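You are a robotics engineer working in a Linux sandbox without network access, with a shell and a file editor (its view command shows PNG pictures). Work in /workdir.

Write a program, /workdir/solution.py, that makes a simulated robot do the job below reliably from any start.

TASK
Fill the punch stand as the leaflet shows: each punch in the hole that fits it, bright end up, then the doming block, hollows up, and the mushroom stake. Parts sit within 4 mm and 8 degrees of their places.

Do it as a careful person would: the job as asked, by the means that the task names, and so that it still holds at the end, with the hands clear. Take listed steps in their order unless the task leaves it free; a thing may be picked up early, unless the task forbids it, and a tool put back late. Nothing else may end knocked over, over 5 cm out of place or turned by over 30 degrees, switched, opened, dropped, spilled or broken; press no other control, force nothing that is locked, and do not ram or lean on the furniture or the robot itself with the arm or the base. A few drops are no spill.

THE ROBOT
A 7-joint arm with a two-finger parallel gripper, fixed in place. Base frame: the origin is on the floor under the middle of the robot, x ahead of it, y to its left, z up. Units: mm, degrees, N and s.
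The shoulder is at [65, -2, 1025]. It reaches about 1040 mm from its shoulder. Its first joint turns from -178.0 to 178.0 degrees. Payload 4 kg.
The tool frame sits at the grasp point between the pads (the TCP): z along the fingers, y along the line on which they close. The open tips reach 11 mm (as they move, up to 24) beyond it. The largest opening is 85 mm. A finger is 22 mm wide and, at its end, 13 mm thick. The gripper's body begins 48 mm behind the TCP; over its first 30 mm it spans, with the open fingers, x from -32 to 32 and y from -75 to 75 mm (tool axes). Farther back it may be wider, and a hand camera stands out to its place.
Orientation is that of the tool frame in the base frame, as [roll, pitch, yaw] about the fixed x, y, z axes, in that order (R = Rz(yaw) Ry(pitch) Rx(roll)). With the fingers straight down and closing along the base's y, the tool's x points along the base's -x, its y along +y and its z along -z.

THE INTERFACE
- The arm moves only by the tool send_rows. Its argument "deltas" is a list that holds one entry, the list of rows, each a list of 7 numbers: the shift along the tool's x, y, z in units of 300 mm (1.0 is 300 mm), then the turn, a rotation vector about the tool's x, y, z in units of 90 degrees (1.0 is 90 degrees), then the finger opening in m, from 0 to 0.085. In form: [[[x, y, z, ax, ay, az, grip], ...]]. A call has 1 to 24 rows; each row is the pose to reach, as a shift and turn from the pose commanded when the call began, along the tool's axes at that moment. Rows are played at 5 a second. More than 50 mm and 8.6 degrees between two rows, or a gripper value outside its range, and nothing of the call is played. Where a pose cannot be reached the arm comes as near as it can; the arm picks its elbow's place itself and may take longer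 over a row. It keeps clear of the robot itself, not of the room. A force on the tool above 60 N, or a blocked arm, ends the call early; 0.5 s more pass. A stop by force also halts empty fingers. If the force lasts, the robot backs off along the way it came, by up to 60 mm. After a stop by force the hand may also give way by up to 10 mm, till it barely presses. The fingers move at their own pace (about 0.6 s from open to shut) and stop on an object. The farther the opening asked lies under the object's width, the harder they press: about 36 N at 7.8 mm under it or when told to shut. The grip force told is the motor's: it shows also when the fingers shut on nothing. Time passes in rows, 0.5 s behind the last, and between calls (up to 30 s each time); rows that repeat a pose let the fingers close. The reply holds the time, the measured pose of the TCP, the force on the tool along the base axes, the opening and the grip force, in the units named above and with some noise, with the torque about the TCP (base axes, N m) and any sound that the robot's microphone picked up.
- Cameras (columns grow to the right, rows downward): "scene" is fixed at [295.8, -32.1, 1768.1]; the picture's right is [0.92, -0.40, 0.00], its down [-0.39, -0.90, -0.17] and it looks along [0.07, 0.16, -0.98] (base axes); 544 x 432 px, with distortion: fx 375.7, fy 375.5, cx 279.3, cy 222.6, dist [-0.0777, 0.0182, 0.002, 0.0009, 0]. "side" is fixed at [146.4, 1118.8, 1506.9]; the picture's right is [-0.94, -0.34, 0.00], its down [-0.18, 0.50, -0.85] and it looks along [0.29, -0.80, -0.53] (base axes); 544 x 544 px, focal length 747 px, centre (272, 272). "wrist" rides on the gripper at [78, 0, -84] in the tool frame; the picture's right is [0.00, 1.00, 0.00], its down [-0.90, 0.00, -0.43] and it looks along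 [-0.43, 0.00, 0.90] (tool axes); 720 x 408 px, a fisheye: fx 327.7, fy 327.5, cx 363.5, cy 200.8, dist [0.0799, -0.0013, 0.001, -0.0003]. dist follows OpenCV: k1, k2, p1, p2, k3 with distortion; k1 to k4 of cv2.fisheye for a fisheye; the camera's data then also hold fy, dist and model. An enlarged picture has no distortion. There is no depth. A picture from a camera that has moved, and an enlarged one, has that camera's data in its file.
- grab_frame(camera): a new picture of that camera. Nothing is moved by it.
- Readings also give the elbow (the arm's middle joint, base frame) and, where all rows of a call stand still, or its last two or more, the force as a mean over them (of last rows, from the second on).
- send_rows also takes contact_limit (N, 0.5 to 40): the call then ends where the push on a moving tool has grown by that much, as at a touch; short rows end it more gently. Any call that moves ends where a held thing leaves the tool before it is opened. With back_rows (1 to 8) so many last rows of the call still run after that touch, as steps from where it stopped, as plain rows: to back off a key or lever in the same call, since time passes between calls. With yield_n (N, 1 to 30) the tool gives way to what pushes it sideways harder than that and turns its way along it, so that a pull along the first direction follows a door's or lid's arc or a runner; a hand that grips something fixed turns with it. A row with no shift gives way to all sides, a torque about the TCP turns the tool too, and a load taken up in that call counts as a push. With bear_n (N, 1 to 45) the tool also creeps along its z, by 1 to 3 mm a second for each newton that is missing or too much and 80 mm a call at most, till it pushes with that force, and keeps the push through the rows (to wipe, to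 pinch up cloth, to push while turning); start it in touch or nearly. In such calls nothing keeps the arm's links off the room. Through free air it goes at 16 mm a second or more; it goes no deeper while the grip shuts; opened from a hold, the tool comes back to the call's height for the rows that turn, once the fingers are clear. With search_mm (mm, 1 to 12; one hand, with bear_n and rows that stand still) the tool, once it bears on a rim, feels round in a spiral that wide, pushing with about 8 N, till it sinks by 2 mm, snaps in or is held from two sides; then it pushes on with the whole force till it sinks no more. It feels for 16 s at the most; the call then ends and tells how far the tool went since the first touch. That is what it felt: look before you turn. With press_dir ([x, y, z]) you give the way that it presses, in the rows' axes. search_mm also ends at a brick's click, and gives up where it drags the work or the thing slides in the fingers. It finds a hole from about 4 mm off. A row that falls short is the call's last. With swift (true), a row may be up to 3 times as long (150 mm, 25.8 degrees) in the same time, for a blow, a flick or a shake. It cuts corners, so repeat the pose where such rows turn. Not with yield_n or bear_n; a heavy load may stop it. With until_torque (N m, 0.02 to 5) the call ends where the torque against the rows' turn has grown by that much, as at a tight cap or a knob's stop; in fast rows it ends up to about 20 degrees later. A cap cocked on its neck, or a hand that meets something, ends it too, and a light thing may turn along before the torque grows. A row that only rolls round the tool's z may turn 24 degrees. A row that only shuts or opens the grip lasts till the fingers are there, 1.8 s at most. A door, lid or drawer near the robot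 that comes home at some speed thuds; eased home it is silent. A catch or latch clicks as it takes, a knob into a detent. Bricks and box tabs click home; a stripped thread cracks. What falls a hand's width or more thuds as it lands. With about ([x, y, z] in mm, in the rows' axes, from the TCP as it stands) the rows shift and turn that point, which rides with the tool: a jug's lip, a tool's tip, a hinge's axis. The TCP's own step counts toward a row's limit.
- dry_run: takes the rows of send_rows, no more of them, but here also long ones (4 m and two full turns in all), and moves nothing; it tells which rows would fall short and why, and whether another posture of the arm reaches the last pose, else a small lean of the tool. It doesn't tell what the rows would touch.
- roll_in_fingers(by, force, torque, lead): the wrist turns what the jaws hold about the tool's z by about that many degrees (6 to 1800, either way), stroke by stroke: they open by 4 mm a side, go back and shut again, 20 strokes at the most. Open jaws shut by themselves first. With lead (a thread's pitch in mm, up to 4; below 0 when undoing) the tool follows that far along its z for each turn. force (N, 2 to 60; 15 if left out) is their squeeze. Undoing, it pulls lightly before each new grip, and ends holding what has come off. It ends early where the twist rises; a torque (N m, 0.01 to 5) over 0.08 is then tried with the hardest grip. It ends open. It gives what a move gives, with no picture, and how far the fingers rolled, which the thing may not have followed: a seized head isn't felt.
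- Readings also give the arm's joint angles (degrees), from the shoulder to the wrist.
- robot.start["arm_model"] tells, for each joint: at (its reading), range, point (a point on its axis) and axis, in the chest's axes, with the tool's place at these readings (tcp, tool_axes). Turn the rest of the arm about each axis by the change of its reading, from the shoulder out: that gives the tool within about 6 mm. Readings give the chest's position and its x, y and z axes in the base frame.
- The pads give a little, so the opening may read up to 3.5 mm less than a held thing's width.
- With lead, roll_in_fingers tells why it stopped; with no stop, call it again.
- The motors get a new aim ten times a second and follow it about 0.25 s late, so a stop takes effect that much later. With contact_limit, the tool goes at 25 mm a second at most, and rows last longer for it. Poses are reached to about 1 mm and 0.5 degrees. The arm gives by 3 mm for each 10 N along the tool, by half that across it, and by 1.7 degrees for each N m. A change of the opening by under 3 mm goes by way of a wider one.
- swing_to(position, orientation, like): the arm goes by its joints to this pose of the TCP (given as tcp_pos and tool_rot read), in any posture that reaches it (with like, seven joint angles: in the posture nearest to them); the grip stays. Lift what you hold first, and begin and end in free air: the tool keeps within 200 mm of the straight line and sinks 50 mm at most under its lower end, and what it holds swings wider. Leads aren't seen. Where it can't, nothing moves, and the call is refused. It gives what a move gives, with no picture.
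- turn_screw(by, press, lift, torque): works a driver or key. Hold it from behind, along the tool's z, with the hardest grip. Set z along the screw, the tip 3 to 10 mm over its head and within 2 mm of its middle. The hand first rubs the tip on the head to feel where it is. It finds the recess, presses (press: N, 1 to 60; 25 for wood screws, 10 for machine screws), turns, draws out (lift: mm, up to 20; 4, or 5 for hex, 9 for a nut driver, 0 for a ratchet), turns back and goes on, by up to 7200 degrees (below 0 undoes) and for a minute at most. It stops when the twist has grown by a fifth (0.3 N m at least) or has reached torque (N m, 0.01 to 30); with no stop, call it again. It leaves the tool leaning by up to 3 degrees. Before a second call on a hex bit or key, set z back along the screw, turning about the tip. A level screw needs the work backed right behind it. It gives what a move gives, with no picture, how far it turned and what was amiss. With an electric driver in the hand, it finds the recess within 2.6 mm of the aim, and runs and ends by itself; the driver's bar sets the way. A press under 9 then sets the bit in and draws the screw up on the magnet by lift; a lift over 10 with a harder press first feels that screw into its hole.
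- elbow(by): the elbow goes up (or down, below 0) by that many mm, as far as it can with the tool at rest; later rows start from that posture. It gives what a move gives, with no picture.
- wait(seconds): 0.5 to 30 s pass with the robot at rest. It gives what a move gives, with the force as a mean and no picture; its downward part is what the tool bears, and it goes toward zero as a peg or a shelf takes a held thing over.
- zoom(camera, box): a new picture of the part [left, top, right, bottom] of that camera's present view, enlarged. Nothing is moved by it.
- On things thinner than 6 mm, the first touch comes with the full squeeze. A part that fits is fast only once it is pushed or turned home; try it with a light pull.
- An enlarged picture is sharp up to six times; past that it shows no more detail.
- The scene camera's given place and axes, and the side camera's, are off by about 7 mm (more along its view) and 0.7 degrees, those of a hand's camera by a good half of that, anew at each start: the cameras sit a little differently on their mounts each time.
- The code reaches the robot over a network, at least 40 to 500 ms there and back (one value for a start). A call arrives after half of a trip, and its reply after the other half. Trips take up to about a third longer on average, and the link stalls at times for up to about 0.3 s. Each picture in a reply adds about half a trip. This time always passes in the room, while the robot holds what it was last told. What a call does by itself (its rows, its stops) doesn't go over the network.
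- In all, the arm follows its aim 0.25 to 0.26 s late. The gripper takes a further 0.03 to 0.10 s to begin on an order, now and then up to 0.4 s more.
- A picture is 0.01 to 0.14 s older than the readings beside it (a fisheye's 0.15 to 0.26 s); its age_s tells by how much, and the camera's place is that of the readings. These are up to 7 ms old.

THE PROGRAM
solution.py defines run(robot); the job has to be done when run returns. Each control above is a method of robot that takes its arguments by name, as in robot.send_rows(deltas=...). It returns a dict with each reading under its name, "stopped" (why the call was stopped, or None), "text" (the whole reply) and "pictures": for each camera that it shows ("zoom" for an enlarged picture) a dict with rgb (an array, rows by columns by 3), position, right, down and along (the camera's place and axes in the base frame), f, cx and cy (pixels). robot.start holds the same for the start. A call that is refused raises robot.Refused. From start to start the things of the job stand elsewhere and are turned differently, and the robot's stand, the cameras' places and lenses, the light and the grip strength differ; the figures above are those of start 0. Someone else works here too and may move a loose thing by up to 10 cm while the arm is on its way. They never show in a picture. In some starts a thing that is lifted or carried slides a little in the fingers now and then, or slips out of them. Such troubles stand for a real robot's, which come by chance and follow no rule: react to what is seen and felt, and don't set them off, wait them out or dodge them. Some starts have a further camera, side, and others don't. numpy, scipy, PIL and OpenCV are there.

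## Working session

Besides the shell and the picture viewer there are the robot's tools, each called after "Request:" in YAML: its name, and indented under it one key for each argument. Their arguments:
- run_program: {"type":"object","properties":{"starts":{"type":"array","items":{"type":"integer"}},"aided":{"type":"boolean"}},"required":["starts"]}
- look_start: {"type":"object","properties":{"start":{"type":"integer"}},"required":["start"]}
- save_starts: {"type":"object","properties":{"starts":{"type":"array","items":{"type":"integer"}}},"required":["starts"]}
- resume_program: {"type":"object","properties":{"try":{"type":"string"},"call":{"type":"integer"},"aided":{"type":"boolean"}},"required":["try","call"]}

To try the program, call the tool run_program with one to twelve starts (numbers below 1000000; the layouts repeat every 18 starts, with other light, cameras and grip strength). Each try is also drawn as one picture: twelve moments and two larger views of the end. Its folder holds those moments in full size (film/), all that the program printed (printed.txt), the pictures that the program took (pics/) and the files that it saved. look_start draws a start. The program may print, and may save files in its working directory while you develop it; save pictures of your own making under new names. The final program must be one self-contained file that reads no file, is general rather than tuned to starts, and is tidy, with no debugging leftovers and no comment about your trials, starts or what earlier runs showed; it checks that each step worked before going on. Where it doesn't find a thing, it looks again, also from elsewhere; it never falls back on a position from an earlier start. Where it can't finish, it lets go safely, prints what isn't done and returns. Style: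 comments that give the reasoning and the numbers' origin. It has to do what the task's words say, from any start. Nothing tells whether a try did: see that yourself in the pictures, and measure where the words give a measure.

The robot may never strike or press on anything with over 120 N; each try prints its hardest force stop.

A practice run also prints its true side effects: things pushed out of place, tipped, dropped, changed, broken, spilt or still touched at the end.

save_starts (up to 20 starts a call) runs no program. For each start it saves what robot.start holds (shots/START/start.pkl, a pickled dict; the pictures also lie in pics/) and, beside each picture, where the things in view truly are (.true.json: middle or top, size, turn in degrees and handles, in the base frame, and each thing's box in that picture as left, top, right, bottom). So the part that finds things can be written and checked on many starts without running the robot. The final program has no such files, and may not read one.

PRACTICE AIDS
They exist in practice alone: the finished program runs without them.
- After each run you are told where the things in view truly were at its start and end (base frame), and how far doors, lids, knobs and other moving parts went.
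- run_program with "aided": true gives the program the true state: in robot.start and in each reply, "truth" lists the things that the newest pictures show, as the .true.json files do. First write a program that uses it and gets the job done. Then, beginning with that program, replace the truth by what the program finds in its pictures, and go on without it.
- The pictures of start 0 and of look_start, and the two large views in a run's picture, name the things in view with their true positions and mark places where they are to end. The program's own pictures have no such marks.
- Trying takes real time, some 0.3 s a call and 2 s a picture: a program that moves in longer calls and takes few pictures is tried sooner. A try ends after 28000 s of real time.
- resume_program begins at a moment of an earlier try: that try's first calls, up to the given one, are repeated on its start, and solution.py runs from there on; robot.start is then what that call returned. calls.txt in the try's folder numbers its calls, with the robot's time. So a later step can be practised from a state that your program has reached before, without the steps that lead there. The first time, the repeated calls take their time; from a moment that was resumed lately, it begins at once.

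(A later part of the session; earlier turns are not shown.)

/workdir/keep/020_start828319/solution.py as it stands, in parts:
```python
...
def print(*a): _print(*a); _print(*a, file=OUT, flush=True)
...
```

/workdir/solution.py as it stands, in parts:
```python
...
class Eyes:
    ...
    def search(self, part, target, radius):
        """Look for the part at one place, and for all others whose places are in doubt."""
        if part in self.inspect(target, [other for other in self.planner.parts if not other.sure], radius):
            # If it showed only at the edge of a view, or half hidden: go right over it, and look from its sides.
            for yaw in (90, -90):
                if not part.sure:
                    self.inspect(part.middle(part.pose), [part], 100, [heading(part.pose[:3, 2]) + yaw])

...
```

```bash
cd /workdir && cp bak/final_c.py solution.py; for d in runs/025*; do echo $d; grep "INJECT\|^[a-zNT][a-z ]*:\|filled" $d/trace.txt | grep -v "slipped" | cut -c1-110 | uniq -c | cut -c5-; grep FINAL $d/trace.txt | python3 -c "
import sys,re,numpy as np
for l in sys.stdin:
    v=np.array(re.search(r'\[(.*)\]',l).group(1).split(),float)
    if np.linalg.norm(v)>3: print('   BAD',l.strip())
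"; done
```

```text
runs/025_start1
  1  172.0 INJECT tiny doming punch at [502.4 386.  852.3] board [-49.2 183.8 107.7] axis [1. 0. 0.] sure False er
  1  275.4 INJECT small doming punch at [ 489.2 -126.1  801.6] board [ -64.6 -328.2   57.2] axis [-1.  0. -0.] sur
  1  569.2 INJECT wide liner at [503.6  19.4 856.3] board [ -49.5 -182.7  111.8] axis [1.  0.  0.1] sure False err
  1 doming block: the fingers did not get hold of it
  1  961.3 INJECT doming block at [444.4 360.7 802.5] board [-107.4  158.8   57.9] axis [-0. -0.  1.] sure False e
  1 1155.8 INJECT mushroom stake at [648.8 -28.1 862.4] board [  95.5 -230.9  117.8] axis [-0. -0.  1.] sure False
  1 1202.1 INJECT mushroom stake at [584.4  43.5 906.9] board [  31.4 -159.   162.3] axis [-0.1 -0.   1. ] sure Fa
  1 The stand is filled.
runs/025_start14
  1  169.8 INJECT tiny doming punch at [655.4 -67.5 859.8] board [-40.1 164.8 115.1] axis [ 1.  -0.1  0.2] sure Fa
  2 tiny doming punch: the arm cannot take it anywhere from where it is
  1  353.1 INJECT medium doming punch at [761.2  47.2 789.1] board [-46.  320.8  44.3] axis [ 0.7 -0.7  0. ] sure 
  1  755.5 INJECT broad planisher at [704.9   2.1 792.3] board [-54.1 249.   47.5] axis [ 0.1  1.  -0. ] sure Fals
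  2 broad planisher: the arm cannot take it anywhere from where it is
  2 tiny doming punch: the arm cannot take it anywhere from where it is
  2 broad planisher: the arm cannot take it anywhere from where it is
  2 tiny doming punch: the arm cannot take it anywhere from where it is
  2 broad planisher: the arm cannot take it anywhere from where it is
  2 tiny doming punch: the arm cannot take it anywhere from where it is
  2 broad planisher: the arm cannot take it anywhere from where it is
  1 1006.7 INJECT doming block at [ 590.  -251.3  918.5] board [ 43.3 -11.6 173.7] axis [-0.1 -0.   1. ] sure Fals
  1 doming block: it does not seem to lie as it did
  1 1298.5 INJECT mushroom stake at [ 474.  -442.4  902.3] board [  95.8 -228.9  157.5] axis [-0.1 -0.   1. ] sure
  1 1359.5 INJECT mushroom stake at [ 402.8 -442.5  834.5] board [  45.3 -279.2   89.7] axis [ 0.9  0.4 -0.1] sure
  2 mushroom stake: the arm cannot take it anywhere from where it is
  2 tiny doming punch: the arm cannot take it anywhere from where it is
  2 broad planisher: the arm cannot take it anywhere from where it is
  2 tiny doming punch: the arm cannot take it anywhere from where it is
  2 broad planisher: the arm cannot take it anywhere from where it is
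  1 Not in place: tiny doming punch, broad planisher
   BAD FINAL tiny doming punch [ -2.7  75.1 -55.1] tilt 89 yaw -169
   BAD FINAL broad planisher [208.2 251.3 -59.9] tilt 90 yaw 87
runs/025_start2
  1  284.6 INJECT small doming punch at [ 539.7 -176.   808.7] board [ -63.3 -328.4   64.2] axis [-1.  0. -0.] sur
  1  735.8 INJECT slim planisher at [552.6 -95.9 889.7] board [ -50.1 -248.3  145.2] axis [1.  0.2 0.1] sure False
  1 1194.6 INJECT doming block at [538.6 215.3 877. ] board [-62.9  63.  132.5] axis [-0.  -0.1  1. ] sure False e
  1 1298.9 INJECT mushroom stake at [698.5 -77.  872. ] board [  95.9 -229.9  127.5] axis [-0. -0.  1.] sure False
  1 1347.6 INJECT mushroom stake at [699.2 -77.3 836.5] board [  96.6 -230.3   92. ] axis [-0. -0.  1.] sure False
  1 The stand is filled.
runs/025_start5
  1  200.8 INJECT tiny doming punch at [556.9 208.5 842.2] board [  5.4 105.4  97.2] axis [ 0.4 -0.1  0.9] sure Fa
  1  538.0 INJECT narrow liner at [506.3 312.8 843.9] board [-44.8 210.   98.6] axis [-0.7  0.6  0.4] sure False e
  1  728.2 INJECT wide liner at [504.7 -79.2 848.6] board [ -47.8 -182.1  104. ] axis [ 1.  -0.   0.1] sure False 
  1 1383.0 INJECT doming block at [502.7 157.6 918. ] board [-49.   54.9 172.9] axis [-0.1 -0.   1. ] sure False e
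  1 1774.2 INJECT mushroom stake at [ 647.5 -125.8  841.8] board [  94.8 -229.2   97.3] axis [-0. -0.  1.] sure Fa
  1 1820.4 INJECT mushroom stake at [527.1   6.4 908.3] board [-25.2 -96.5 163.5] axis [-0.1 -0.   1. ] sure False
  2 mushroom stake: the arm cannot take it anywhere from where it is
  1 The stand is filled.
runs/025_start6
  1  253.7 INJECT small doming punch at [539.2  91.6 840.5] board [ -13.1 -110.9   95.8] axis [-0.7  0.4  0.6] sur
  1  358.4 INJECT medium doming punch at [506.6 529.7 791.1] board [-43.9 327.3  46.2] axis [ 1.   0.2 -0. ] sure 
  1  654.9 INJECT slim planisher at [503.7 138.8 888.1] board [-48.3 -63.6 143.3] axis [0.3 0.9 0.2] sure False er
  1  944.4 INJECT doming block at [628.  529.6 782.9] board [ 77.5 326.7  38. ] axis [-0.  0.  1.] sure False err 
  1 1079.5 INJECT mushroom stake at [649.  -26.5 866.1] board [  96.2 -229.5  121.5] axis [-0. -0.  1.] sure False
  6 mushroom stake: it cannot be found
  1 Not in place: mushroom stake
   BAD FINAL mushroom stake [ 155.8 -171.9   -6.4] tilt 23 yaw -1
runs/025_start9
  1  240.9 INJECT small doming punch at [ 462.9 -183.2  836.6] board [ -40.1 -235.7   92.4] axis [-0.9  0.4  0.1] 
  1  473.4 INJECT medium doming punch at [458.4 379.6 858.9] board [-42.4 327.1 114.8] axis [1. 0. 0.] sure False 
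  1  642.0 INJECT big doming punch at [522.6 -34.9 882.4] board [ 20.2 -87.6 138.2] axis [-0.1  0.   1. ] sure Fal
  8 broad planisher: the arm cannot take it anywhere from where it is
  1 1471.9 INJECT doming block at [557.8 264.8 875.9] board [ 56.5 212.  131.7] axis [-0. -0.  1.] sure False err 
  1 1574.8 INJECT mushroom stake at [ 602.2 -178.5  877.9] board [  99.3 -231.5  133.6] axis [-0.1  0.   1. ] sure
  1 mushroom stake: it does not seem to lie as it did
  1 1671.6 INJECT mushroom stake at [ 514.5 -200.7  815.4] board [  11.5 -253.4   71.2] axis [ 0.6 -0.1 -0.8] sure
  4 broad planisher: the arm cannot take it anywhere from where it is
  1 Not in place: broad planisher
   BAD FINAL broad planisher [  8.7 421.9 -52.2] tilt 90 yaw 130
```

```bash
cd /workdir; ls; md5sum solution.py bak/final_c.py; wc -l src/*.py; ls runs; ls runs/025; ls runs/025/*
```

```text
bak
dev
keep
pics
runs
shots
solution.py
src
start0
trace.txt
v
c70be8c79a89be474aceed5ef7d3d31d  solution.py
c70be8c79a89be474aceed5ef7d3d31d  bak/final_c.py
  135 src/a_geometry.py
  254 src/b_parts.py
  100 src/c_arm.py
  326 src/d_plan.py
  100 src/e_motion.py
  183 src/f_sight.py
  295 src/g_eyes.py
  225 src/h_job.py
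 1618 total
002_start11
003_start11
004_start11
006_start0
006_start8
007_start0
008_start18
008_start22
009_start22
010_start37
010_start38
010_start41
010_start46
010_start49
010_start50
011_start49
011_start54
011_start57
011_start58
011_start61
011_start62
012_start57
012_start58
012_start67
012_start71
012_start72
012_start77
013_start20004
013_start31419
013_start47027
013_start58206
013_start69333
013_start73150
014_start104401
014_start115634
014_start127789
014_start138968
014_start81010
014_start92354
015_start140004
015_start251103
015_start362218
015_start473333
015_start584455
015_start695537
016_start251103
016_start473333
017_start706109
017_start717234
017_start728343
017_start739451
017_start750558
017_start761667
017_start772774
017_start783885
017_start794996
017_start806104
017_start817214
017_start828319
018_start13
018_start15
018_start8
020_start828319
021_start828319
022_start828319
023_start13
023_start3
024_start13
024_start3
025_start1
025_start14
025_start2
025_start5
025_start6
025_start9ls: cannot access 'runs/025': No such file or directory
ls: cannot access 'runs/025/*': No such file or directory
```

```bash
cd /workdir; cat src/a_geometry.py src/b_parts.py
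```

```text
"""Fill the punch stand as its leaflet shows.

The scene camera gives a first idea of where the work board lies.  All else is
seen with the wrist camera, whose mounting error is first fitted on the stand.
Each part is then found, gripped, measured in the fingers, lowered into its
hole by touch and looked at again.  Punches lie flat but must end upright, so
they are gripped on a slant; where the arm cannot reach both ends of that move,
the part is first put down on a rest (a rack or the mat) for a better grip.

Units are mm, degrees and N.  A pose is a 4 x 4 matrix.  The sizes of the board,
the stand and the parts are measurements of the things themselves; those of the
hand come from the gripper's data and its pictures.
"""
from collections import Counter, namedtuple
from contextlib import suppress
from itertools import product

import cv2
import numpy as np
from numpy.linalg import inv, norm
from scipy.ndimage import gaussian_filter1d
from scipy.spatial.transform import Rotation


class Setback(Exception):
    """A step did not work out; the part in question is taken up afresh."""


class Refusal(Setback):
    """The robot would not run a control; nothing has moved."""


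class Slip(Setback):
    """The part has left the fingers."""


# What can end a step early; numpy and OpenCV raise their errors on pictures with nothing usable in them.
MISHAPS = (Setback, ValueError, cv2.error)


# ---------------------------------------------------------------- geometry

def shift(x=0.0, y=0.0, z=0.0):
    pose = np.eye(4)
    pose[:3, 3] = x, y, z
    return pose


def turn(x=0.0, y=0.0, z=0.0):
    """The turn by this rotation vector."""
    pose = np.eye(4)
    pose[:3, :3] = Rotation.from_rotvec([x, y, z], degrees=True).as_matrix()
    return pose


def carry(pose, points):
    """Points given in the pose's frame, in the frame that the pose is given in."""
    return points @ pose[:3, :3].T + pose[:3, 3]


def difference(start, end):
    """Shift and rotation vector from one pose to another, in the first one's axes."""
    step = inv(start) @ end
    return step[:3, 3], Rotation.from_matrix(step[:3, :3]).as_rotvec(degrees=True)


def heading(vector):
    return np.degrees(np.arctan2(vector[1], vector[0]))


def ring(radius, z, count=32):
    angle = np.arange(count) * 2 * np.pi / count
    return np.c_[radius * np.cos(angle), radius * np.sin(angle), np.full(count, z)]


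def oblong(x0, x1, y0, y1, z):
    return np.array([[x0, y0, z], [x1, y0, z], [x1, y1, z], [x0, y1, z]], float)


def centred(length, width, z):
    return oblong(-length / 2, length / 2, -width / 2, width / 2, z)


def dome(radius, height, z, lowest=0):
    """Rings on an ellipsoid about z, from the latitude `lowest` up to its pole."""
    return np.vstack([ring(radius * np.cos(a), z + height * np.sin(a))
                      for a in np.radians(np.arange(lowest, 90, 10))])


def skin(bottom, top, step):
    """Points about `step` apart on the surface of the solid between two oblongs."""
    sides = (bottom[1] - bottom[0], bottom[3] - bottom[0], top[0] - bottom[0])
    a, b, c = np.meshgrid(*[np.linspace(0, 1, int(np.ceil(norm(s) / step)) + 1) for s in sides])
    outside = (a % 1 == 0) | (b % 1 == 0) | (c % 1 == 0)
    a, b, c = (v[outside][:, None] for v in (a, b, c))
    low, high = (q[0] + a * (q[1] - q[0]) + b * (q[3] - q[0]) for q in (bottom, top))
    return low + c * (high - low)


# ---------------------------------------------------------------- the hand

FULL_OPENING = 85.0
PAD_HALF_WIDTH = 11.0
WRIST = np.array([0, 0, -309.0])    # the middle of the wrist joint in the tool frame, from the arm model
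# The wrist camera in the tool frame; its axes are right, down and along.
CAMERA = shift(77.0, 0.0, -84.2) @ turn(y=-25.45) @ turn(z=90)


def fingertip(opening):
    """How far the tips reach past the TCP: 11 open, 24 shut, on links 57.5 long."""
    return np.sqrt(57.5 ** 2 - (opening / 2 - 5.7) ** 2) - 33


def finger_solids(opening):
    """Pad, knuckle and the two links of both fingers, each as two oblongs."""
    y, z = opening / 2, fingertip(opening)
    one = [(oblong(-11, 11, y, y + 13, z - 38), oblong(-11, 11, y, y + 13, z)),
           (oblong(-14, 14, y + 3, y + 32, z - 46), oblong(-14, 14, y + 3, y + 16, z - 31)),
           (oblong(-20, 20, 6, 20, -78), oblong(-20, 20, y, y + 14, z - 40)),
           (oblong(-14, 14, 48, 72, -94), oblong(-14, 14, y + 16, y + 32, z - 46))]
    return [(a * [1, side, 1], b * [1, side, 1]) for a, b in one for side in (1, -1)]


def hand_points(opening):
    """Surface points of the hand; dense on the pads, which work in narrow places."""
    fingers = [skin(a, b, 3 if i < 2 else 7) for i, (a, b) in enumerate(finger_solids(opening))]
    palm = skin(centred(64, 76, -95), centred(60, 60, -58), 12)
    socket = skin(oblong(-56, -36, -17, 17, -120), oblong(-56, -36, -17, 17, -77), 9)
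    camera = carry(CAMERA, skin(centred(24, 24, -26), centred(24, 24, 0), 8))
    module = skin(oblong(36, 72, -46, 46, -160), oblong(36, 72, -46, 46, -132), 14)
    flange = [ring(42, z, 16) for z in range(-260, -89, 17)]
    wrist = dome(65, 65, 0, -80)[::5] + WRIST
    return np.vstack(fingers + [palm, socket, camera, module, wrist] + flange)


# ---------------------------------------------------------------- the things

# The stand's frame: middle of its top, x toward the row of round holes, z up.
STAND_SIZE = (180.0, 240.0, 45.0)
BOARD_SIZE = (370.0, 740.0, 15.0)
MAT_SIZE = (358.0, 728.0)
BOARD_TOP = 745.0       # first guess of its height; the wrist camera measures it
HOLE_DEPTH, RECESS_DEPTH = 26.0, 10.0
# The board's frame: middle of its top, x away from the robot.  Built onto it are two racks, each of
# two notched rails, and the stake's holder.  These are boxes, given by their low and high corners.
RACKS = np.array([[-54.2, 255.0], [-55.9, -255.0]])
RACK_SIZE = (100.0, 188.0)      # across the punches' length and along the rails
RAIL_HEIGHT, NOTCH_HEIGHT = 17.6, 14.0
RAILS = [((x + dx - 4, y - 94, 0), (x + dx + 4, y + 94, RAIL_HEIGHT)) for x, y in RACKS for dx in (-19.1, 19.1)]
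HOLDER = (72, -253, 0), (118, -207, 24)
OVERHANG = 39.0         # a racked punch's butt is about this far from the rack's middle
# The leaflet's frame: middle of its front edge on the table.  It stands loose behind the board and leans back.
LEAFLET_SIZE, LEAFLET_LEAN = (316.0, 420.0), 33.0

Grasp = namedtuple('Grasp', 'pose width cost family')


class Part:
    """A loose part.  Its frame: middle of the end that goes down, z up once seated.

    solids   convex point sets that make up its shape
    marks    lines on its surface, as (points, outward normal), that tell its ends apart
    hole     place and rim size in the stand's top; depth is how far it goes in
    twins    turns about z that leave it looking the same
    doubles  turns about its middle that leave its outline much the same, though it then lies differently
    lying    turns that set it down in each of the ways it can come to rest; the first
             `steady` of them are fit for putting it down on the mat
    grasps   poses of the tool in its frame; `spare` ones only serve to get it out of a tight spot
    """
    colour = 'steel'
    is_round = False
    marks = spare = doubles = ()
    steady = 1

    def __init__(self, name, hole, depth):
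        self.name, self.hole, self.depth = name, hole, depth
        self.length = max(s[:, 2].max() for s in self.solids)
        self.width = 2 * max(s[:, 1].max() for s in self.solids)
        self.boxes = [(s.min(0), s.max(0)) for s in self.solids]
        self.points = np.vstack([skin(oblong(a[0], b[0], a[1], b[1], a[2]),
                                      oblong(a[0], b[0], a[1], b[1], b[2]), 6) for a, b in self.boxes])
        self.pose = None    # where it was last seen
        self.sure = False   # whether that was a good look, and it has not been touched since
        self.notch = None   # the middle of the notch that it came from, in the board's frame
        self.failures = Counter()   # by family of grasps
        self.misses = 0     # searches of the whole bench that have not found it

    def middle(self, pose):
        return carry(pose, np.array([0, 0, self.length / 2]))

    def departure(self, pose, other):
        """By how many mm and degrees two poses differ, at the part's middle."""
        return norm(difference(*(one @ shift(z=self.length / 2) for one in (pose, other))), axis=1)

    def is_near(self, pose, other, distance, angle):
        return (self.departure(pose, other) < (distance, angle)).all()

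    def look_alikes(self, pose):
        return [pose @ shift(z=self.length / 2) @ double @ shift(z=-self.length / 2) for double in self.doubles]

    def placed_boxes(self):
        return [] if self.pose is None else [(self.pose, low, high) for low, high in self.boxes]

    def upright(self, pose):
        """Of the poses that look like this one, the one that is nearest to the first way of lying."""
        return max((pose @ twin for twin in self.twins), key=lambda p: p[2, 1] / 2 - p[2, 0])

    def seats(self, stand):
        return [stand @ shift(*self.hole[:2], -self.depth) @ twin for twin in self.twins]


def slanted(angle, flipped):
    """The tool closing along y, its fingers `angle` off -z; flipped puts the camera on the far side."""
    return turn(y=180 - angle) @ turn(z=0 if flipped else 180)


class Punch(Part):
    def list_grasps(self, rolls, angles, feet):
        """Grips across the shank; at angles under 90 the hand leans toward the bright end.

        `foot` is how near the fingers come to the butt, `past` how far their tips
        pass the axis.  Both should be large, but the rails and the board limit them.
        """
        grasps = []
        for roll, angle, flipped in product(rolls, angles, (False, True)):
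            sin, cos = np.sin(np.radians(angle)), abs(np.cos(np.radians(angle)))
            thick, width = self.shank if roll % 180 == 0 else self.shank[::-1]
            hand = slanted(angle, flipped) @ shift(z=-fingertip(width))
            for foot, past in product(feet, (16, 13, 10, 8, 6, 4, 2, 0)):
                pose = turn(z=roll) @ shift(past - PAD_HALF_WIDTH * cos, 0, foot + PAD_HALF_WIDTH * sin) @ hand
                # A round shank touches the pads along its middle only, a flat one over its whole side.
                depth = past - PAD_HALF_WIDTH * cos / 2 + (0 if self.is_round else thick / 2)
                # Unflipped, the camera looks down along the punch at its hole.
                cost = abs(30 - foot) / 15 + (max(0, 14 - depth) / 6) ** 2 + 0.8 * flipped
                if depth > 1:
                    grasps.append(Grasp(pose, width, cost, (roll, angle, flipped, angle >= 90 and foot)))
        return grasps


class DomingPunch(Punch):
    is_round = True
    twins = [turn(z=a) for a in range(0, 360, 20)]
    lying = [turn(y=90)]

    def __init__(self, name, length, shank, ball, hole_y):
        r, neck, centre = shank / 2, 0.31 * shank, length - ball / 2
        self.solids = [np.vstack([ring(r - 1.6, 0), ring(r, 1.6), ring(r, 60.5), ring(neck, 66)]),
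                       np.vstack([ring(neck, 66), ring(neck, centre)]),
                       dome(ball / 2, ball / 2, centre, -85)]
        self.shank = (shank, shank)
        # At a flatter angle the ball would be caught between the fingers' links.
        self.grasps = self.list_grasps((0, 180), (55, 60, 64, 68, 72, 90), range(20, 37, 2))
        self.spare = self.list_grasps((0, 20, -20, 40, -40), (60, 90, 120), (-10, -4, 4, 12, 20, 28, 38))
        super().__init__(name, (47.15, hole_y, shank + 4.4), HOLE_DEPTH)

    def upright(self, pose):
        return pose @ turn(z=heading(-pose[2])) if abs(pose[2, 2]) < 0.9 else pose


class FlatPunch(Punch):
    twins = [turn(), turn(z=180)]
    # The last two are canted, with one side in a notch and the other on the rail.
    doubles = [turn(x=180), turn(z=90), turn(x=180) @ turn(z=90), turn(z=18), turn(z=-18)]

    def __init__(self, name, length, shank, edge, hole_y, rim):
        thick, wide = self.shank = shank
        shoulder = length - 22      # the bright, ground end is 22 long
        self.solids = [np.vstack([centred(thick - 3, wide - 3, 0), centred(thick, wide, 1.5),
                                  centred(thick, wide, shoulder), centred(*edge, length)])]
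        corners = centred(thick, wide, shoulder)
        self.marks = [(np.linspace(corners[i], corners[(i + 1) % 4], 10)[1:-1], np.array(normal))
                      for i, normal in enumerate(([0, -1, 0], [1, 0, 0], [0, 1, 0], [-1, 0, 0]))]
        self.lying = [turn(y=90), turn(y=90) @ turn(z=90)]
        rolls = range(0, 360, 90)
        self.grasps = self.list_grasps(rolls, (24, 26, 28, 31, *range(35, 61, 5), 64, 68, 72, 90), range(20, 37, 2))
        self.spare = self.list_grasps(rolls, (40, 60, 90, 120, 140), (-10, -4, 4, 12, 20, 28, 38, 46))
        super().__init__(name, (0.0, hole_y, thick + 2.6, rim), HOLE_DEPTH)

    def upright(self, pose):
        """If it lies all but level, the rest of its slant is the camera's error."""
        pose = super().upright(pose) @ shift(z=self.length / 2)
        for lying in self.lying:
            level = shift(*pose[:3, 3]) @ turn(z=heading(pose[:3, 2])) @ lying
            if norm(difference(pose, level)[1]) < 3:
                pose = level
        return pose @ shift(z=-self.length / 2)


class Block(Part):
    colour = 'brass'
    twins = [turn()]    # the leaflet has the largest hollow at the front left
    doubles = [turn(z=90), turn(z=180), turn(z=270)]
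    lying = [turn()] + [turn(y=90) @ turn(z=a) for a in range(0, 360, 90)] + [turn(y=180)]
    steady = 5

    def __init__(self, name):
        self.solids = [np.vstack([centred(49.5, 49.5, 0), centred(49.5, 49.5, 25.5)])]
        hollows = ((-9, 9, 12.6), (12.3, -12.3, 10), (-14.3, -14.3, 8), (14.2, 14.2, 6.1))
        self.marks = [(ring(r, 26, int(3 * r)) + [x, y, 0], np.array([0, 0, 1])) for x, y, r in hollows]
        self.grasps = [Grasp(shift(z=13) @ turn(z=roll) @ slanted(angle, flipped) @ shift(z=past - fingertip(50)),
                             50, min(angle, 45) / 45 + (6 - past) / 6, (roll, angle, flipped))
                       for roll in range(0, 360, 90) for angle in (0, 15, 30, 45, 90, 135, 180)
                       for flipped in (False, True) for past in (6, 2, -2, -5)]
        super().__init__(name, (-49.8, 52.2, 53.8, 55.2), RECESS_DEPTH)


class Stake(Part):
    twins = [turn(z=a) for a in range(0, 360, 90)]
    doubles = [turn(z=a) for a in (22, 45, 68)]
    # On its side it rests on the rim of its head and the end of its tang.  It can also stand on either end.
    lying = [turn(y=79) @ turn(z=a) for a in (0, 30, 60)] + [turn(), turn(y=180)]

    def __init__(self, name):
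        self.solids = [np.vstack([centred(13, 13, 0), centred(16, 16, 1.5), centred(16, 16, 27)]),
                       np.vstack([ring(13, 27), ring(13, 31), ring(9.2, 36)]),
                       np.vstack([ring(9.2, 36), ring(9.2, 59)]),
                       np.vstack([ring(9.2, 59), ring(20, 68), dome(21, 8.5, 77)])]
        # The rim of its head is best held in the middle of the pads, 18 behind their tips.
        self.grasps = [Grasp(turn(z=roll) @ shift(z=72) @ slanted(angle, flipped) @ shift(z=past - fingertip(42)), 42,
                             (angle > 0) + abs((roll + 45) % 90 - 45) / 45 + (18 - past) / 16, (roll, angle, flipped))
                       for roll in range(0, 360, 15) for angle in (0, 30, 45, 80)
                       for flipped in (False, True) for past in (18, 10)]
        # Across the neck, the fingers need less room; they fit between collar and head only if nearly square to it.
        self.spare = [Grasp(turn(z=roll) @ shift(z=48) @ slanted(angle, flipped) @ shift(z=past - fingertip(18)),
                            18, abs(angle - 90) / 15 + (9 - past) / 5, (roll, angle, flipped))
                      for roll in range(0, 360, 15) for angle in (75, 90, 105)
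                      for flipped in (False, True) for past in (9, 4)]
        # Standing on its head it is taken by the tang, with the pads' corners short of the collar.
        self.spare += [Grasp(turn(z=roll) @ shift(z=11) @ slanted(angle, flipped) @ shift(z=7 - fingertip(16)),
                             16, 1, (roll, angle, flipped))
                       for roll in range(0, 360, 90) for angle in (120, 135) for flipped in (False, True)]
        super().__init__(name, (-49.8, -55.25, 19.3, 20.5), HOLE_DEPTH)


def parts_in_order():
    """The parts in the leaflet's order."""
    return [DomingPunch('tiny doming punch', 85, 10, 13, 85.3),
            DomingPunch('small doming punch', 88, 13, 17, 32.0),
            DomingPunch('medium doming punch', 92, 16, 21, -25.1),
            DomingPunch('big doming punch', 98, 20, 26, -85.4),
            FlatPunch('narrow liner', 85, (9, 9), (0.6, 8.1), 90.3, 13.5),
            FlatPunch('wide liner', 90, (13, 13), (0.6, 11.7), 39.75, 16.7),
            FlatPunch('slim planisher', 85, (7, 16), (2.4, 16), -14.6, 19.7),
            FlatPunch('broad planisher', 90, (9, 22), (3.5, 22), -75.3, 26.5),
            Block('doming block'),
            Stake('mushroom stake')]


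class Fixture:
    """The stand, the board or the leaflet as the camera sees it: lines that show from above."""
    solids, length = (), 0

    def __init__(self, oblongs, others=()):
        lines = [np.linspace(a, b, int(np.clip(norm(b - a) / 3, 4, 40)) + 2)[1:-1]
                 for corners in oblongs for a, b in zip(corners, np.roll(corners, 1, 0))]
        self.marks = [(line, np.array([0, 0, 1])) for line in lines + list(others)]


class Obstacles:
    """Boxes, each given as (pose, low corner, high corner)."""

    def __init__(self, boxes):
        self.frames = np.array([inv(pose @ shift(*np.add(a, b) / 2)) for pose, a, b in boxes])
        self.halves = np.array([np.subtract(b, a) / 2 for _, a, b in boxes])

    def distance(self, points, far=40.0):
        """The least distance of the points from any box, up to `far`; below 0 inside one."""
        points = np.ascontiguousarray(points.T)
        low, high = points.min(1), points.max(1)
        turns, offsets = self.frames[:, :3, :3], self.frames[:, :3, 3]
        apart = np.abs(turns @ (low + high) / 2 + offsets) - self.halves - np.abs(turns) @ (high - low) / 2
        least = far
        for i in np.flatnonzero(apart.max(1) < far):
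            out = np.abs(turns[i] @ points + offsets[i, :, None]) - self.halves[i, :, None]
            worst = out.max(0)
            near = worst < least
            if near.any():
                least = min(least, (norm(np.maximum(out[:, near], 0), axis=0) + np.minimum(worst[near], 0)).min())
        return least

    def hides(self, points, eye):
        """Which of the points lie in or behind a box, seen from `eye`; what rests on a box is not in it."""
        turns, offsets, halves = self.frames[:, :3, :3], self.frames[:, :3, 3:], self.halves[:, :, None] - 1
        starts = turns @ points.T + offsets
        ways = turns @ eye[:, None] + offsets - starts + 1e-9
        near, far = (-np.copysign(halves, ways) - starts) / ways, (np.copysign(halves, ways) - starts) / ways
        return (np.maximum(near.max(1), 0) < np.minimum(far.min(1), 1)).any(0)
```

```bash
cd /workdir; cat src/c_arm.py src/d_plan.py
```

```text
# ---------------------------------------------------------------- the arm

def pose_of(reading):
    pose = shift(*reading['tcp_pos'])
    pose[:3, :3] = Rotation.from_euler('xyz', reading['tool_rot'], degrees=True).as_matrix()
    return pose


class Kinematics:
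    """The arm model from robot.start; every method takes many postures at once."""
    LEVER = 300.0   # mm that count like one radian: the length from the wrist to the TCP

    def __init__(self, start):
        model = start['arm_model']
        chest = np.array(start['chest axes'], float)
        self.at = np.array(model['at'], float)
        self.low, self.high = np.array(model['range'], float).T
        self.axes = np.array(model['axis'], float) @ chest
        self.axes /= norm(self.axes, axis=1)[:, None]
        self.points = np.array(model['point'], float) @ chest + start['chest position']
        self.tool = pose_of(start)
        self.shoulder = self.points[1]
        self.cross = np.array([np.cross(np.eye(3), axis) for axis in self.axes])
        # Starting points for the solver: elbow up, the wrist any way.
        self.seeds = np.random.default_rng(0).uniform([-50, 10, -80, 30, -170, -100, -170],
                                                      [50, 70, 80, 130, 170, 100, 170], (40, 7))

    def forward(self, postures):
        """Tool poses, and each joint's place and axis."""
        angles = np.radians(postures - self.at)[:, :, None, None]
        turns = np.eye(3) + np.sin(angles) * self.cross + (1 - np.cos(angles)) * (self.cross @ self.cross)
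        rotation, offset = np.tile(np.eye(3), (len(postures), 1, 1)), np.zeros((len(postures), 3))
        places, axes = [], []
        for i, point in enumerate(self.points):
            places.append(rotation @ point + offset)
            axes.append(rotation @ self.axes[i])
            rotation = rotation @ turns[:, i]
            offset = places[-1] - rotation @ point
        poses = np.tile(np.eye(4), (len(postures), 1, 1))
        poses[:, :3, :3], poses[:, :3, 3] = rotation, offset
        return poses @ self.tool, np.stack(places, 1), np.stack(axes, 1)

    def pose(self, posture):
        return self.forward(posture[None])[0][0]

    def solve(self, postures, goals, place_only=False, rounds=25):
        """Damped least squares toward the goal poses: the postures, and how far each still is off."""
        postures = np.array(postures, float)
        size = 3 if place_only else 6
        for _ in range(rounds):
            poses, places, axes = self.forward(postures)
            twist = Rotation.from_matrix(goals[..., :3, :3] @ poses[:, :3, :3].transpose(0, 2, 1)).as_rotvec()
            error = np.c_[goals[..., :3, 3] - poses[:, :3, 3], self.LEVER * twist][:, :size]
            if np.abs(error).max() < 0.05:
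                break
            jacobian = np.concatenate([np.cross(axes, poses[:, None, :3, 3] - places), self.LEVER * axes], 2)
            jacobian = jacobian[:, :, :size]
            square = jacobian.transpose(0, 2, 1) @ jacobian + 15.0 ** 2 * np.eye(size)
            step = np.degrees(jacobian @ np.linalg.solve(square, error[:, :, None]))[:, :, 0]
            postures += step / np.maximum(1, np.abs(step).max(1, keepdims=True) / 30)
            if place_only:
                postures = np.clip(postures, self.low + 4, self.high - 4)
        return postures, norm(error, axis=1)

    def strain(self, postures):
        """A cost for being near a joint's limit, a straight elbow or wrist, or an odd posture."""
        margin = np.minimum(postures - self.low, self.high - postures)
        elbow = self.forward(postures)[1][:, 3] - self.shoulder
        cost = (np.maximum(0, 1 - margin / 20) ** 2).sum(1) * 4 + (postures[:, 2] / 90) ** 2
        cost += 3 * np.maximum(0, 1 - np.abs(postures[:, 5]) / 20) ** 2
        cost += 3 * np.maximum(0, 1 - postures[:, 3] / 35) ** 2
        # The elbow stays high, and ahead of the camera mast on the robot's stand.
        allowed = (margin.min(1) > 4) & (postures[:, 3] > 12) & (elbow[:, 2] > 60) & (elbow[:, 0] > -30)
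        return np.where(allowed, cost, np.inf)

    def within_reach(self, pose):
        """Quick test on the wrist's distance from the shoulder, which the elbow's range limits."""
        return 240 < norm(carry(pose, WRIST) - self.shoulder) < 740

    def postures(self, poses, near=None):
        """Postures at poses[0] from which straight moves through the others are possible.

        Gives the postures at the first and at the last pose, and their strains.
        """
        if not all(self.within_reach(pose) for pose in poses):
            return np.empty((0, 7)), np.empty((0, 7)), np.empty(0)
        seeds = self.seeds + [heading(carry(poses[0], WRIST) - self.shoulder), 0, 0, 0, 0, 0, 0]
        first, off = self.solve(seeds if near is None else np.vstack([seeds, near]), poses[0])
        first = (first + 180) % 360 - 180
        strain = np.where(off < 1, self.strain(first), np.inf)
        last = first
        for pose in poses[1:]:
            before = last
            last, off = self.solve(before, pose, rounds=10)
            smooth = (off < 1) & (np.abs(last - before).max(1) < 30)
            strain = np.maximum(strain, np.where(smooth, self.strain(last), np.inf))
        good = np.isfinite(strain)
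        return first[good], last[good], strain[good]


# ---------------------------------------------------------------- planning

GAP = 12.0          # the fingers open this much wider than what they take or leave
STAND_OFF = 60.0    # length of the straight approach and retreat along the fingers
HOVER = 14.0        # a carried part stops this far over the rim or rest it goes to
LEAST_SLOPE = 0.28  # the fingers point down by at least this sine, which keeps the forearm off the bench

# One carry: the grasp, the pose the part is taken to and whether that is its seat, how far short
# of it the fingers must let go, the postures before the approach and over the goal, and its cost.
Leg = namedtuple('Leg', 'grasp goal seated short before over cost')


def effort(change):
    """A cost for a change of posture; the last joint counts least, as it only rolls the hand."""
    return np.abs(change) @ [1, 1, 1, 1, 1, 1, 0.4] / 300


class Planner:
    """What is known of the bench, and the moves that are free of it."""

    def __init__(self, arm, parts):
        self.arm, self.parts = arm, parts
        self.board = self.stand = self.leaflet = None
        self.hands = {}
        self.dice = np.random.default_rng(0)

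    def hand(self, opening):
        opening = round(min(opening, FULL_OPENING))
        if opening not in self.hands:
            self.hands[opening] = hand_points(opening)
        return self.hands[opening]

    # ---- what is in the way

    def bench(self):
        """The table, the board, the leaflet and the wall behind it."""
        length, width, height = np.array(BOARD_SIZE) / [2, 2, 1]
        if self.leaflet is None:
            # Unless it has been measured, all the room is kept free in which it may stand.
            foot, half = self.board @ shift(length + 8, 0, -height), 340
        else:
            # Its ends are measured to about 4.
            foot, half = self.leaflet @ shift(x=-5), LEAFLET_SIZE[1] / 2 + 5
        return [(self.board, (-length - 120, -900, -200), (500, 900, -height)),
                (self.board, (-length, -width, -height), (length, width, 0)),
                (foot @ turn(y=LEAFLET_LEAN), (0, -half, 0), (200, half, LEAFLET_SIZE[0] + 14)),
                (self.board, (length + 220, -900, 0), (900, 900, 1200))]

    def racks(self):
        return [(self.board, low, high) for low, high in RAILS + [HOLDER]]

    def loose(self, *but):
        """The stand and the parts."""
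        length, width, height = np.array(STAND_SIZE) / [2, 2, 1]
        boxes = [] if self.stand is None else [(self.stand, (-length, -width, -height), (length, width, 0))]
        return boxes + [box for part in self.parts if part not in but for box in part.placed_boxes()]

    def screens(self, *but):
        """What may hide something from the camera."""
        return Obstacles(self.bench() + self.racks() + self.loose(*but))

    def obstacles(self, *but):
        """What the hand must keep off.  Past the board's ends there may be other things, up to 60 over it."""
        free = max([BOARD_SIZE[1] / 2 + 100] + [abs(carry(inv(self.board), part.pose[:3, 3])[1]) + 90
                                                for part in self.parts if part.pose is not None])
        beyond = [(self.board, (-400, y, 0), (500, y + 500, 60)) for y in (free, -free - 500)]
        return Obstacles(self.bench() + self.racks() + self.loose(*but) + beyond)

    def clearance(self, obstacles, opening, poses):
        return min(obstacles.distance(carry(pose, self.hand(opening)), 4) for pose in poses)

    # ---- ways for the arm

    def is_free(self, path, points, obstacles, margin, floor):
        """Whether the hand's points and the arm's links stay clear along straight moves of the joints."""
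        steps = [np.linspace(a, b, int(np.abs(b - a).max() / 2.5) + 2)[1:] for a, b in zip(path, path[1:])]
        poses, places, _ = self.arm.forward(np.vstack(steps))
        elbows, wrists = places[:, 3], places[:, 5]
        links = np.vstack([elbows, (elbows + wrists) / 2])
        # The links are 50 in radius; the hand also keeps off the arm's own column.
        hands = np.vstack([poses[:, :3, 3], places[:, 6]])
        if obstacles.distance(links, 70) < 70 or norm(hands[:, :2] - self.arm.points[0, :2], axis=1).min() < 140:
            return False
        if (poses[:, 2, :3] @ points.T + poses[:, 2, 3:]).min() < floor:
            return False
        return all(obstacles.distance(carry(pose, points), margin) >= margin for pose in poses)

    def route(self, start, end, points, obstacles, loaded, least_rise=0):
        """Postures that lead from one posture to another, or None.

        The joints turn evenly while the TCP is held to a level line, as low as
        is free: that keeps a load over the board and close to it.
        """
        ends = self.arm.forward(np.array([start, end]))[0]
        margin = min(10, min(obstacles.distance(carry(pose, points)) for pose in ends) - 1)
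        # Parts may have been moved unseen, so the way does not dip toward the board either.
        floor = min(self.board[2, 3] + 70, min(carry(pose, points)[:, 2].min() for pose in ends) - 3)
        span = np.abs(end - start).max()
        if (not loaded or span < 8) and not least_rise:
            path = np.linspace(start, end, int(span / 60) + 2)
            if self.is_free(path, points, obstacles, margin + 10 * (span > 30 and margin == 10), floor):
                return list(path[1:])
        count = int(max(span / (30 if loaded else 45), norm(ends[1, :3, 3] - ends[0, :3, 3]) / 150)) + 2
        for rise in least_rise + np.array([0, 30, 60, 100, 150, 220, 300]):
            line = np.linspace(ends[0], ends[1], count)
            line[:, 2, 3] = ends[:, 2, 3].max() + rise
            bends = self.arm.solve(np.linspace(start, end, count), line, place_only=True)[0]
            path = [start]
            for posture in [*bends, end]:
                if np.abs(posture - path[-1]).max() > 1:
                    path.append(posture)
            if len(path) == 1 or self.is_free(path, points, obstacles, margin, floor):
                return path[1:-1] + [end]
        return None

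    def vantage(self, target, distance, tilt, yaws, now, earlier=None):
        """A posture in which the camera sees the target about `tilt` from above, heading for one of the `yaws`.

        If an `earlier` place of the camera is given, it is to be well apart from that, so that depth shows.
        """
        wishes = np.array([(t, y) for t in range(-30, 51, 10) for y in range(-180, 180, 30)], float)
        goals = np.array([shift(*target) @ turn(z=y) @ turn(y=180 - t) @ turn(z=90) @ shift(z=-distance)
                          for t, y in wishes]) @ inv(CAMERA)
        hand, obstacles = self.hand(FULL_OPENING), self.obstacles()
        cost = np.abs(wishes[:, 0] - tilt) / 8
        if yaws is not None:
            cost += np.abs((wishes[:, 1:] - yaws + 180) % 360 - 180).min(1) / 30
        eyes = (goals @ CAMERA)[:, :3, 3]
        if earlier is not None:
            cost += 30 * np.maximum(0, 0.5 - norm(eyes - earlier, axis=1) / distance)
        # The line of sight should be free from 35 before the target on.
        cost += [3 * obstacles.hides((eye * 35 + target * (distance - 35))[None] / distance, eye)[0] for eye in eyes]
        seeds = np.tile([heading(target - self.arm.shoulder), 35, 0, 85, 0, 60, 0], (len(goals), 1))
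        seeds[:, 6] = seeds[:, 0] - wishes[:, 1]
        postures, off = self.arm.solve(np.vstack([seeds, np.tile(now, (len(goals), 1))]), np.vstack([goals, goals]))
        postures = (postures + 180) % 360 - 180
        cost = np.tile(cost, 2) + self.arm.strain(postures) + effort(postures - now)
        for i in np.argsort(cost):
            if off[i] < 1 and np.isfinite(cost[i]):
                if obstacles.distance(carry(self.arm.pose(postures[i]), hand)) > 25:
                    return postures[i]
        raise Setback('there is no place to look from')

    # ---- places for the parts

    def is_seat(self, part, pose):
        """Whether this pose is in the part's hole, within the 4 mm and 8 degrees that are allowed."""
        seat = part.seats(self.stand)[0]
        x, y, z = part.middle(pose) - part.middle(seat)
        # A deep hole holds a punch or the stake upright and aligned, so a lean is the camera's error, as is a
        # reading below the hole's bottom.  The block could stick aslant in its recess, or go in four ways.
        axes, lean = ((0, 2), 5) if isinstance(part, Block) else ((2,), 10)
        return (np.hypot(x, y) < 3.5 and -6 < z < 3
                and all(pose[:3, i] @ seat[:3, i] > np.cos(np.radians(lean)) for i in axes))

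    def is_seated(self, part):
        return part.sure and self.is_seat(part, part.pose)

    def likely_poses(self, part):
        """Where a part may well be: in its seat, stuck halfway there, as last seen, or the stake in its holder."""
        poses = [shift(z=part.depth * share) @ part.seats(self.stand)[0] for share in (0, 0.3, 0.6)]
        poses += [] if part.pose is None else [part.pose]
        return poses + [self.board @ shift(*np.mean(HOLDER, 0)[:2], 4)] if isinstance(part, Stake) else poses

    def lift(self, part, pose):
        """How far straight up frees the part from a hole, holder or notch at this pose."""
        holder = self.board @ shift(*np.mean(HOLDER, 0)[:2], HOLDER[1][2])
        depth = 10
        for top, size in ((self.stand, STAND_SIZE), (holder, np.subtract(*HOLDER[::-1]))):
            points = carry(inv(top) @ pose, part.points)
            depth = -points[(np.abs(points[:, :2]) < np.divide(size[:2], 2)).all(1), 2].min(initial=-depth)
        return HOVER + depth

    def berths(self, part):
        """Places on the racks for a punch, as the pose midway between the rails that it lies on and its overhang."""
        if not isinstance(part, Punch):
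            return []
        racked = sorted((other for other in self.parts if other.notch is not None), key=lambda p: p.notch[1, 3])
        if part.is_round:
            # Its own notch, or one that a shank at least as wide has left.
            return [(other.notch, OVERHANG) for other in racked if other.shank[1] >= part.shank[1]]
        # A flat one lies on the rails' tops between two notches.  There, and slid along by 7, the
        # rails leave more room for a slanted grip.
        tops = [(a.notch + b.notch) / 2 @ shift(0, (a.shank[1] - b.shank[1]) / 4, RAIL_HEIGHT - NOTCH_HEIGHT)
                for a, b in zip(racked, racked[1:]) if b.notch[1, 3] - a.notch[1, 3] < 60]
        return list(product(tops, (OVERHANG + 7, OVERHANG)))

    def rests(self, part):
        """Places to put the part down for a new grip; the nearest on the racks come first."""
        things = Obstacles(self.loose(part))
        berths = [(self.board @ place, overhang) for place, overhang in self.berths(part)]
        for place, overhang in sorted(berths, key=lambda berth: norm(berth[0][:3, 3] - part.pose[:3, 3])):
            for way, (lying, height) in product((0, 180), zip(part.lying, part.shank)):
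                rest = place @ shift(z=height / 2) @ turn(z=way) @ lying @ shift(z=-overhang)
                if things.distance(carry(rest, part.points)) > 8:
                    yield rest
        # What does not roll can also go on the mat, at the roomiest spot of either half.
        things = Obstacles(self.racks() + self.loose(part))
        for lying, side in () if part.is_round else product(part.lying[:part.steady], (1, -1)):
            spots = [self.board @ shift(x, side * y) for x in range(-130, 131, 20) for y in range(0, 321, 20)]
            spot = max(spots, key=lambda s: things.distance(carry(s, ring(1, 15, 3)), 80)
                       - norm(s[:2, 3] - self.arm.shoulder[:2]) / 20)
            for way in range(0, 360, 45):
                rest = spot @ turn(z=way) @ lying @ shift(z=-part.length / 2)
                rest = shift(z=self.board[2, 3] - carry(rest, np.vstack(part.solids))[:, 2].min()) @ rest
                if things.distance(carry(rest, part.points)) > 8:
                    yield rest

    # ---- carries

    def grips(self, part, grasps, source, obstacles):
        """The best free grasp of each family on the part lying at `source`, with its cost."""
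        best = {}
        for grasp in sorted(grasps, key=lambda g: g.cost):
            pick = source @ grasp.pose
            cost, known = grasp.cost + 1.5 * part.failures[grasp.family], best.get(grasp.family, (np.inf,))[0]
            if pick[2, 2] > -LEAST_SLOPE or cost >= known or not self.arm.within_reach(pick):
                continue
            # A few of the hand's points rule out most grasps quickly.
            if obstacles.distance(carry(pick, self.hand(grasp.width + GAP)[::11]), 1) < 1:
                continue
            room = self.clearance(obstacles, grasp.width + GAP, [pick])
            if room >= 1:
                room = min(room, self.clearance(obstacles, grasp.width, [pick]),
                           self.clearance(obstacles, grasp.width + GAP, [pick @ shift(z=-d) for d in (12, 25, 45)]))
            cost += max(0, 2.5 - room) ** 2
            if room >= 1 and cost < known:
                best[grasp.family] = cost, grasp
        return list(best.values())

    def shortfall(self, part, grasp, goal, seated, obstacles, held):
        """How far above `goal` the part must be let go for the hand to stay free, or None.

        With half of its depth in the hole a part is guided, and slides the rest of the way.
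        A plan keeps 1.5 to spare, which may be used up once the part is `held` and measured.
        """
        opening = grasp.width + GAP
        for spare in (1.5, 0) if held else (1.5,):
            for short in np.arange(0, (part.depth / 2 + 3 if seated else 8) - 2 * spare, 2.0):
                place = shift(z=short) @ goal @ grasp.pose
                if self.clearance(obstacles, opening, [place]) >= spare + seated:
                    way = [shift(z=20) @ place, shift(z=40) @ place, place @ shift(z=-20), place @ shift(z=-STAND_OFF)]
                    if self.clearance(obstacles, opening, way) >= spare:
                        return short
                    break
        return None

    def leg(self, part, source, grips, goals, seated, now, held=False):
        """The best carry from `source` to one of the goals, or None; `held` says that the part is in the hand."""
        obstacles = self.obstacles(part)
        options = []
        for (cost, grasp), goal in product(grips, goals):
            place = goal @ grasp.pose
            if place[2, 2] < -LEAST_SLOPE and self.arm.within_reach(place):
                options.append((cost + norm(difference(source, goal)[1]) / 150, grasp, goal))
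        least, best, picks = np.inf, None, {}
        for cost, grasp, goal in sorted(options, key=lambda option: option[0]):
            if cost >= least:
                break
            if grasp.family not in picks:
                pick = source @ grasp.pose
                way = [pick @ shift(z=-STAND_OFF), pick, shift(z=self.lift(part, source)) @ pick]
                picks[grasp.family] = (now[None], now[None], np.zeros(1)) if held else self.arm.postures(way, now)
            before, lifted, pick_strain = picks[grasp.family]
            short = self.shortfall(part, grasp, goal, seated, obstacles, held) if len(before) else None
            if short is None:
                continue
            place = shift(z=short) @ goal @ grasp.pose
            way = [shift(z=self.lift(part, goal)) @ goal @ grasp.pose, place, place @ shift(z=-STAND_OFF)]
            over, _, place_strain = self.arm.postures(way, lifted[np.argsort(pick_strain)[:12]])
            if not len(over):
                continue
            travel = effort(lifted[:, None] - over) + effort(before - now)[:, None] / 4
            total = cost + short / (10 if seated else 2) + pick_strain[:, None] + place_strain + travel
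            points = np.vstack([self.hand(grasp.width), carry(inv(grasp.pose), part.points)])
            for i, j in zip(*np.unravel_index(np.argsort(total, None)[:24:4], total.shape)):
                if total[i, j] < least and self.route(lifted[i], over[j], points, obstacles, True) is not None:
                    least, best = total[i, j], Leg(grasp, goal, seated, short, before[i], over[j], total[i, j])
        return best

    def plan(self, part, now, held=None, direct=True):
        """The next carry for this part; `held` is the grasp on it, if it is in the hand already.

        Best is straight to its seat, then to a rest from which it can be seated, then to any other rest.
        """
        obstacles, seats = self.obstacles(part), part.seats(self.stand)
        grips = [(0, held)] if held else self.grips(part, part.grasps, part.pose, obstacles)
        leg = self.leg(part, part.pose, grips, seats, True, now, bool(held)) if direct else None
        if leg is not None:
            return leg
        if not held:
            grips += [(cost + 1, grasp._replace(family=(*grasp.family, 'spare')))
                      for cost, grasp in self.grips(part, part.spare, part.pose, obstacles)]
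        twins = [turn(z=a) for a in range(-40, 41, 20)] if part.is_round else part.twins
        ways, detours = [], []
        for rest in self.rests(part) if grips else ():
            if not held and norm(carry(rest, part.points) - carry(part.pose, part.points), axis=1).max() < 5:
                continue
            leg = self.leg(part, part.pose, grips, [rest @ twin for twin in twins], False, now, bool(held))
            if leg is None:
                continue
            detours.append(leg)
            sequel = self.leg(part, rest, self.grips(part, part.grasps, rest, obstacles), seats, True, leg.over)
            # The second carry counts double: it must still be possible with the part a little off its rest.
            ways += [(leg.cost + 2 * sequel.cost, leg)] if sequel else []
            # Easy carries cost about 3 each.  The longer the search takes, the more may be paid.
            if any(cost < 9 + len(ways) for cost, _ in ways):
                break
        if ways:
            return min(ways, key=lambda way: way[0])[1]
        if not detours:
            raise Setback('the arm cannot take it anywhere from where it is')
        # A random choice keeps the part from going back and forth between the same two rests.
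        return detours[self.dice.integers(len(detours))]

    def blockers(self, part):
        """The neighbours that keep the fingers from a part: first those that alone do so, then the nearest."""
        def is_free_without(*others):
            return bool(self.grips(part, [*part.grasps, *part.spare], part.pose, self.obstacles(part, *others)))

        gaps = {other: Obstacles(other.placed_boxes()).distance(carry(part.pose, part.points), 60)
                for other in self.parts if other is not part and other.sure}
        near = [other for other in gaps if gaps[other] < 60]
        return sorted(near, key=lambda p: (not is_free_without(p), gaps[p])) if is_free_without(*near) else []
```

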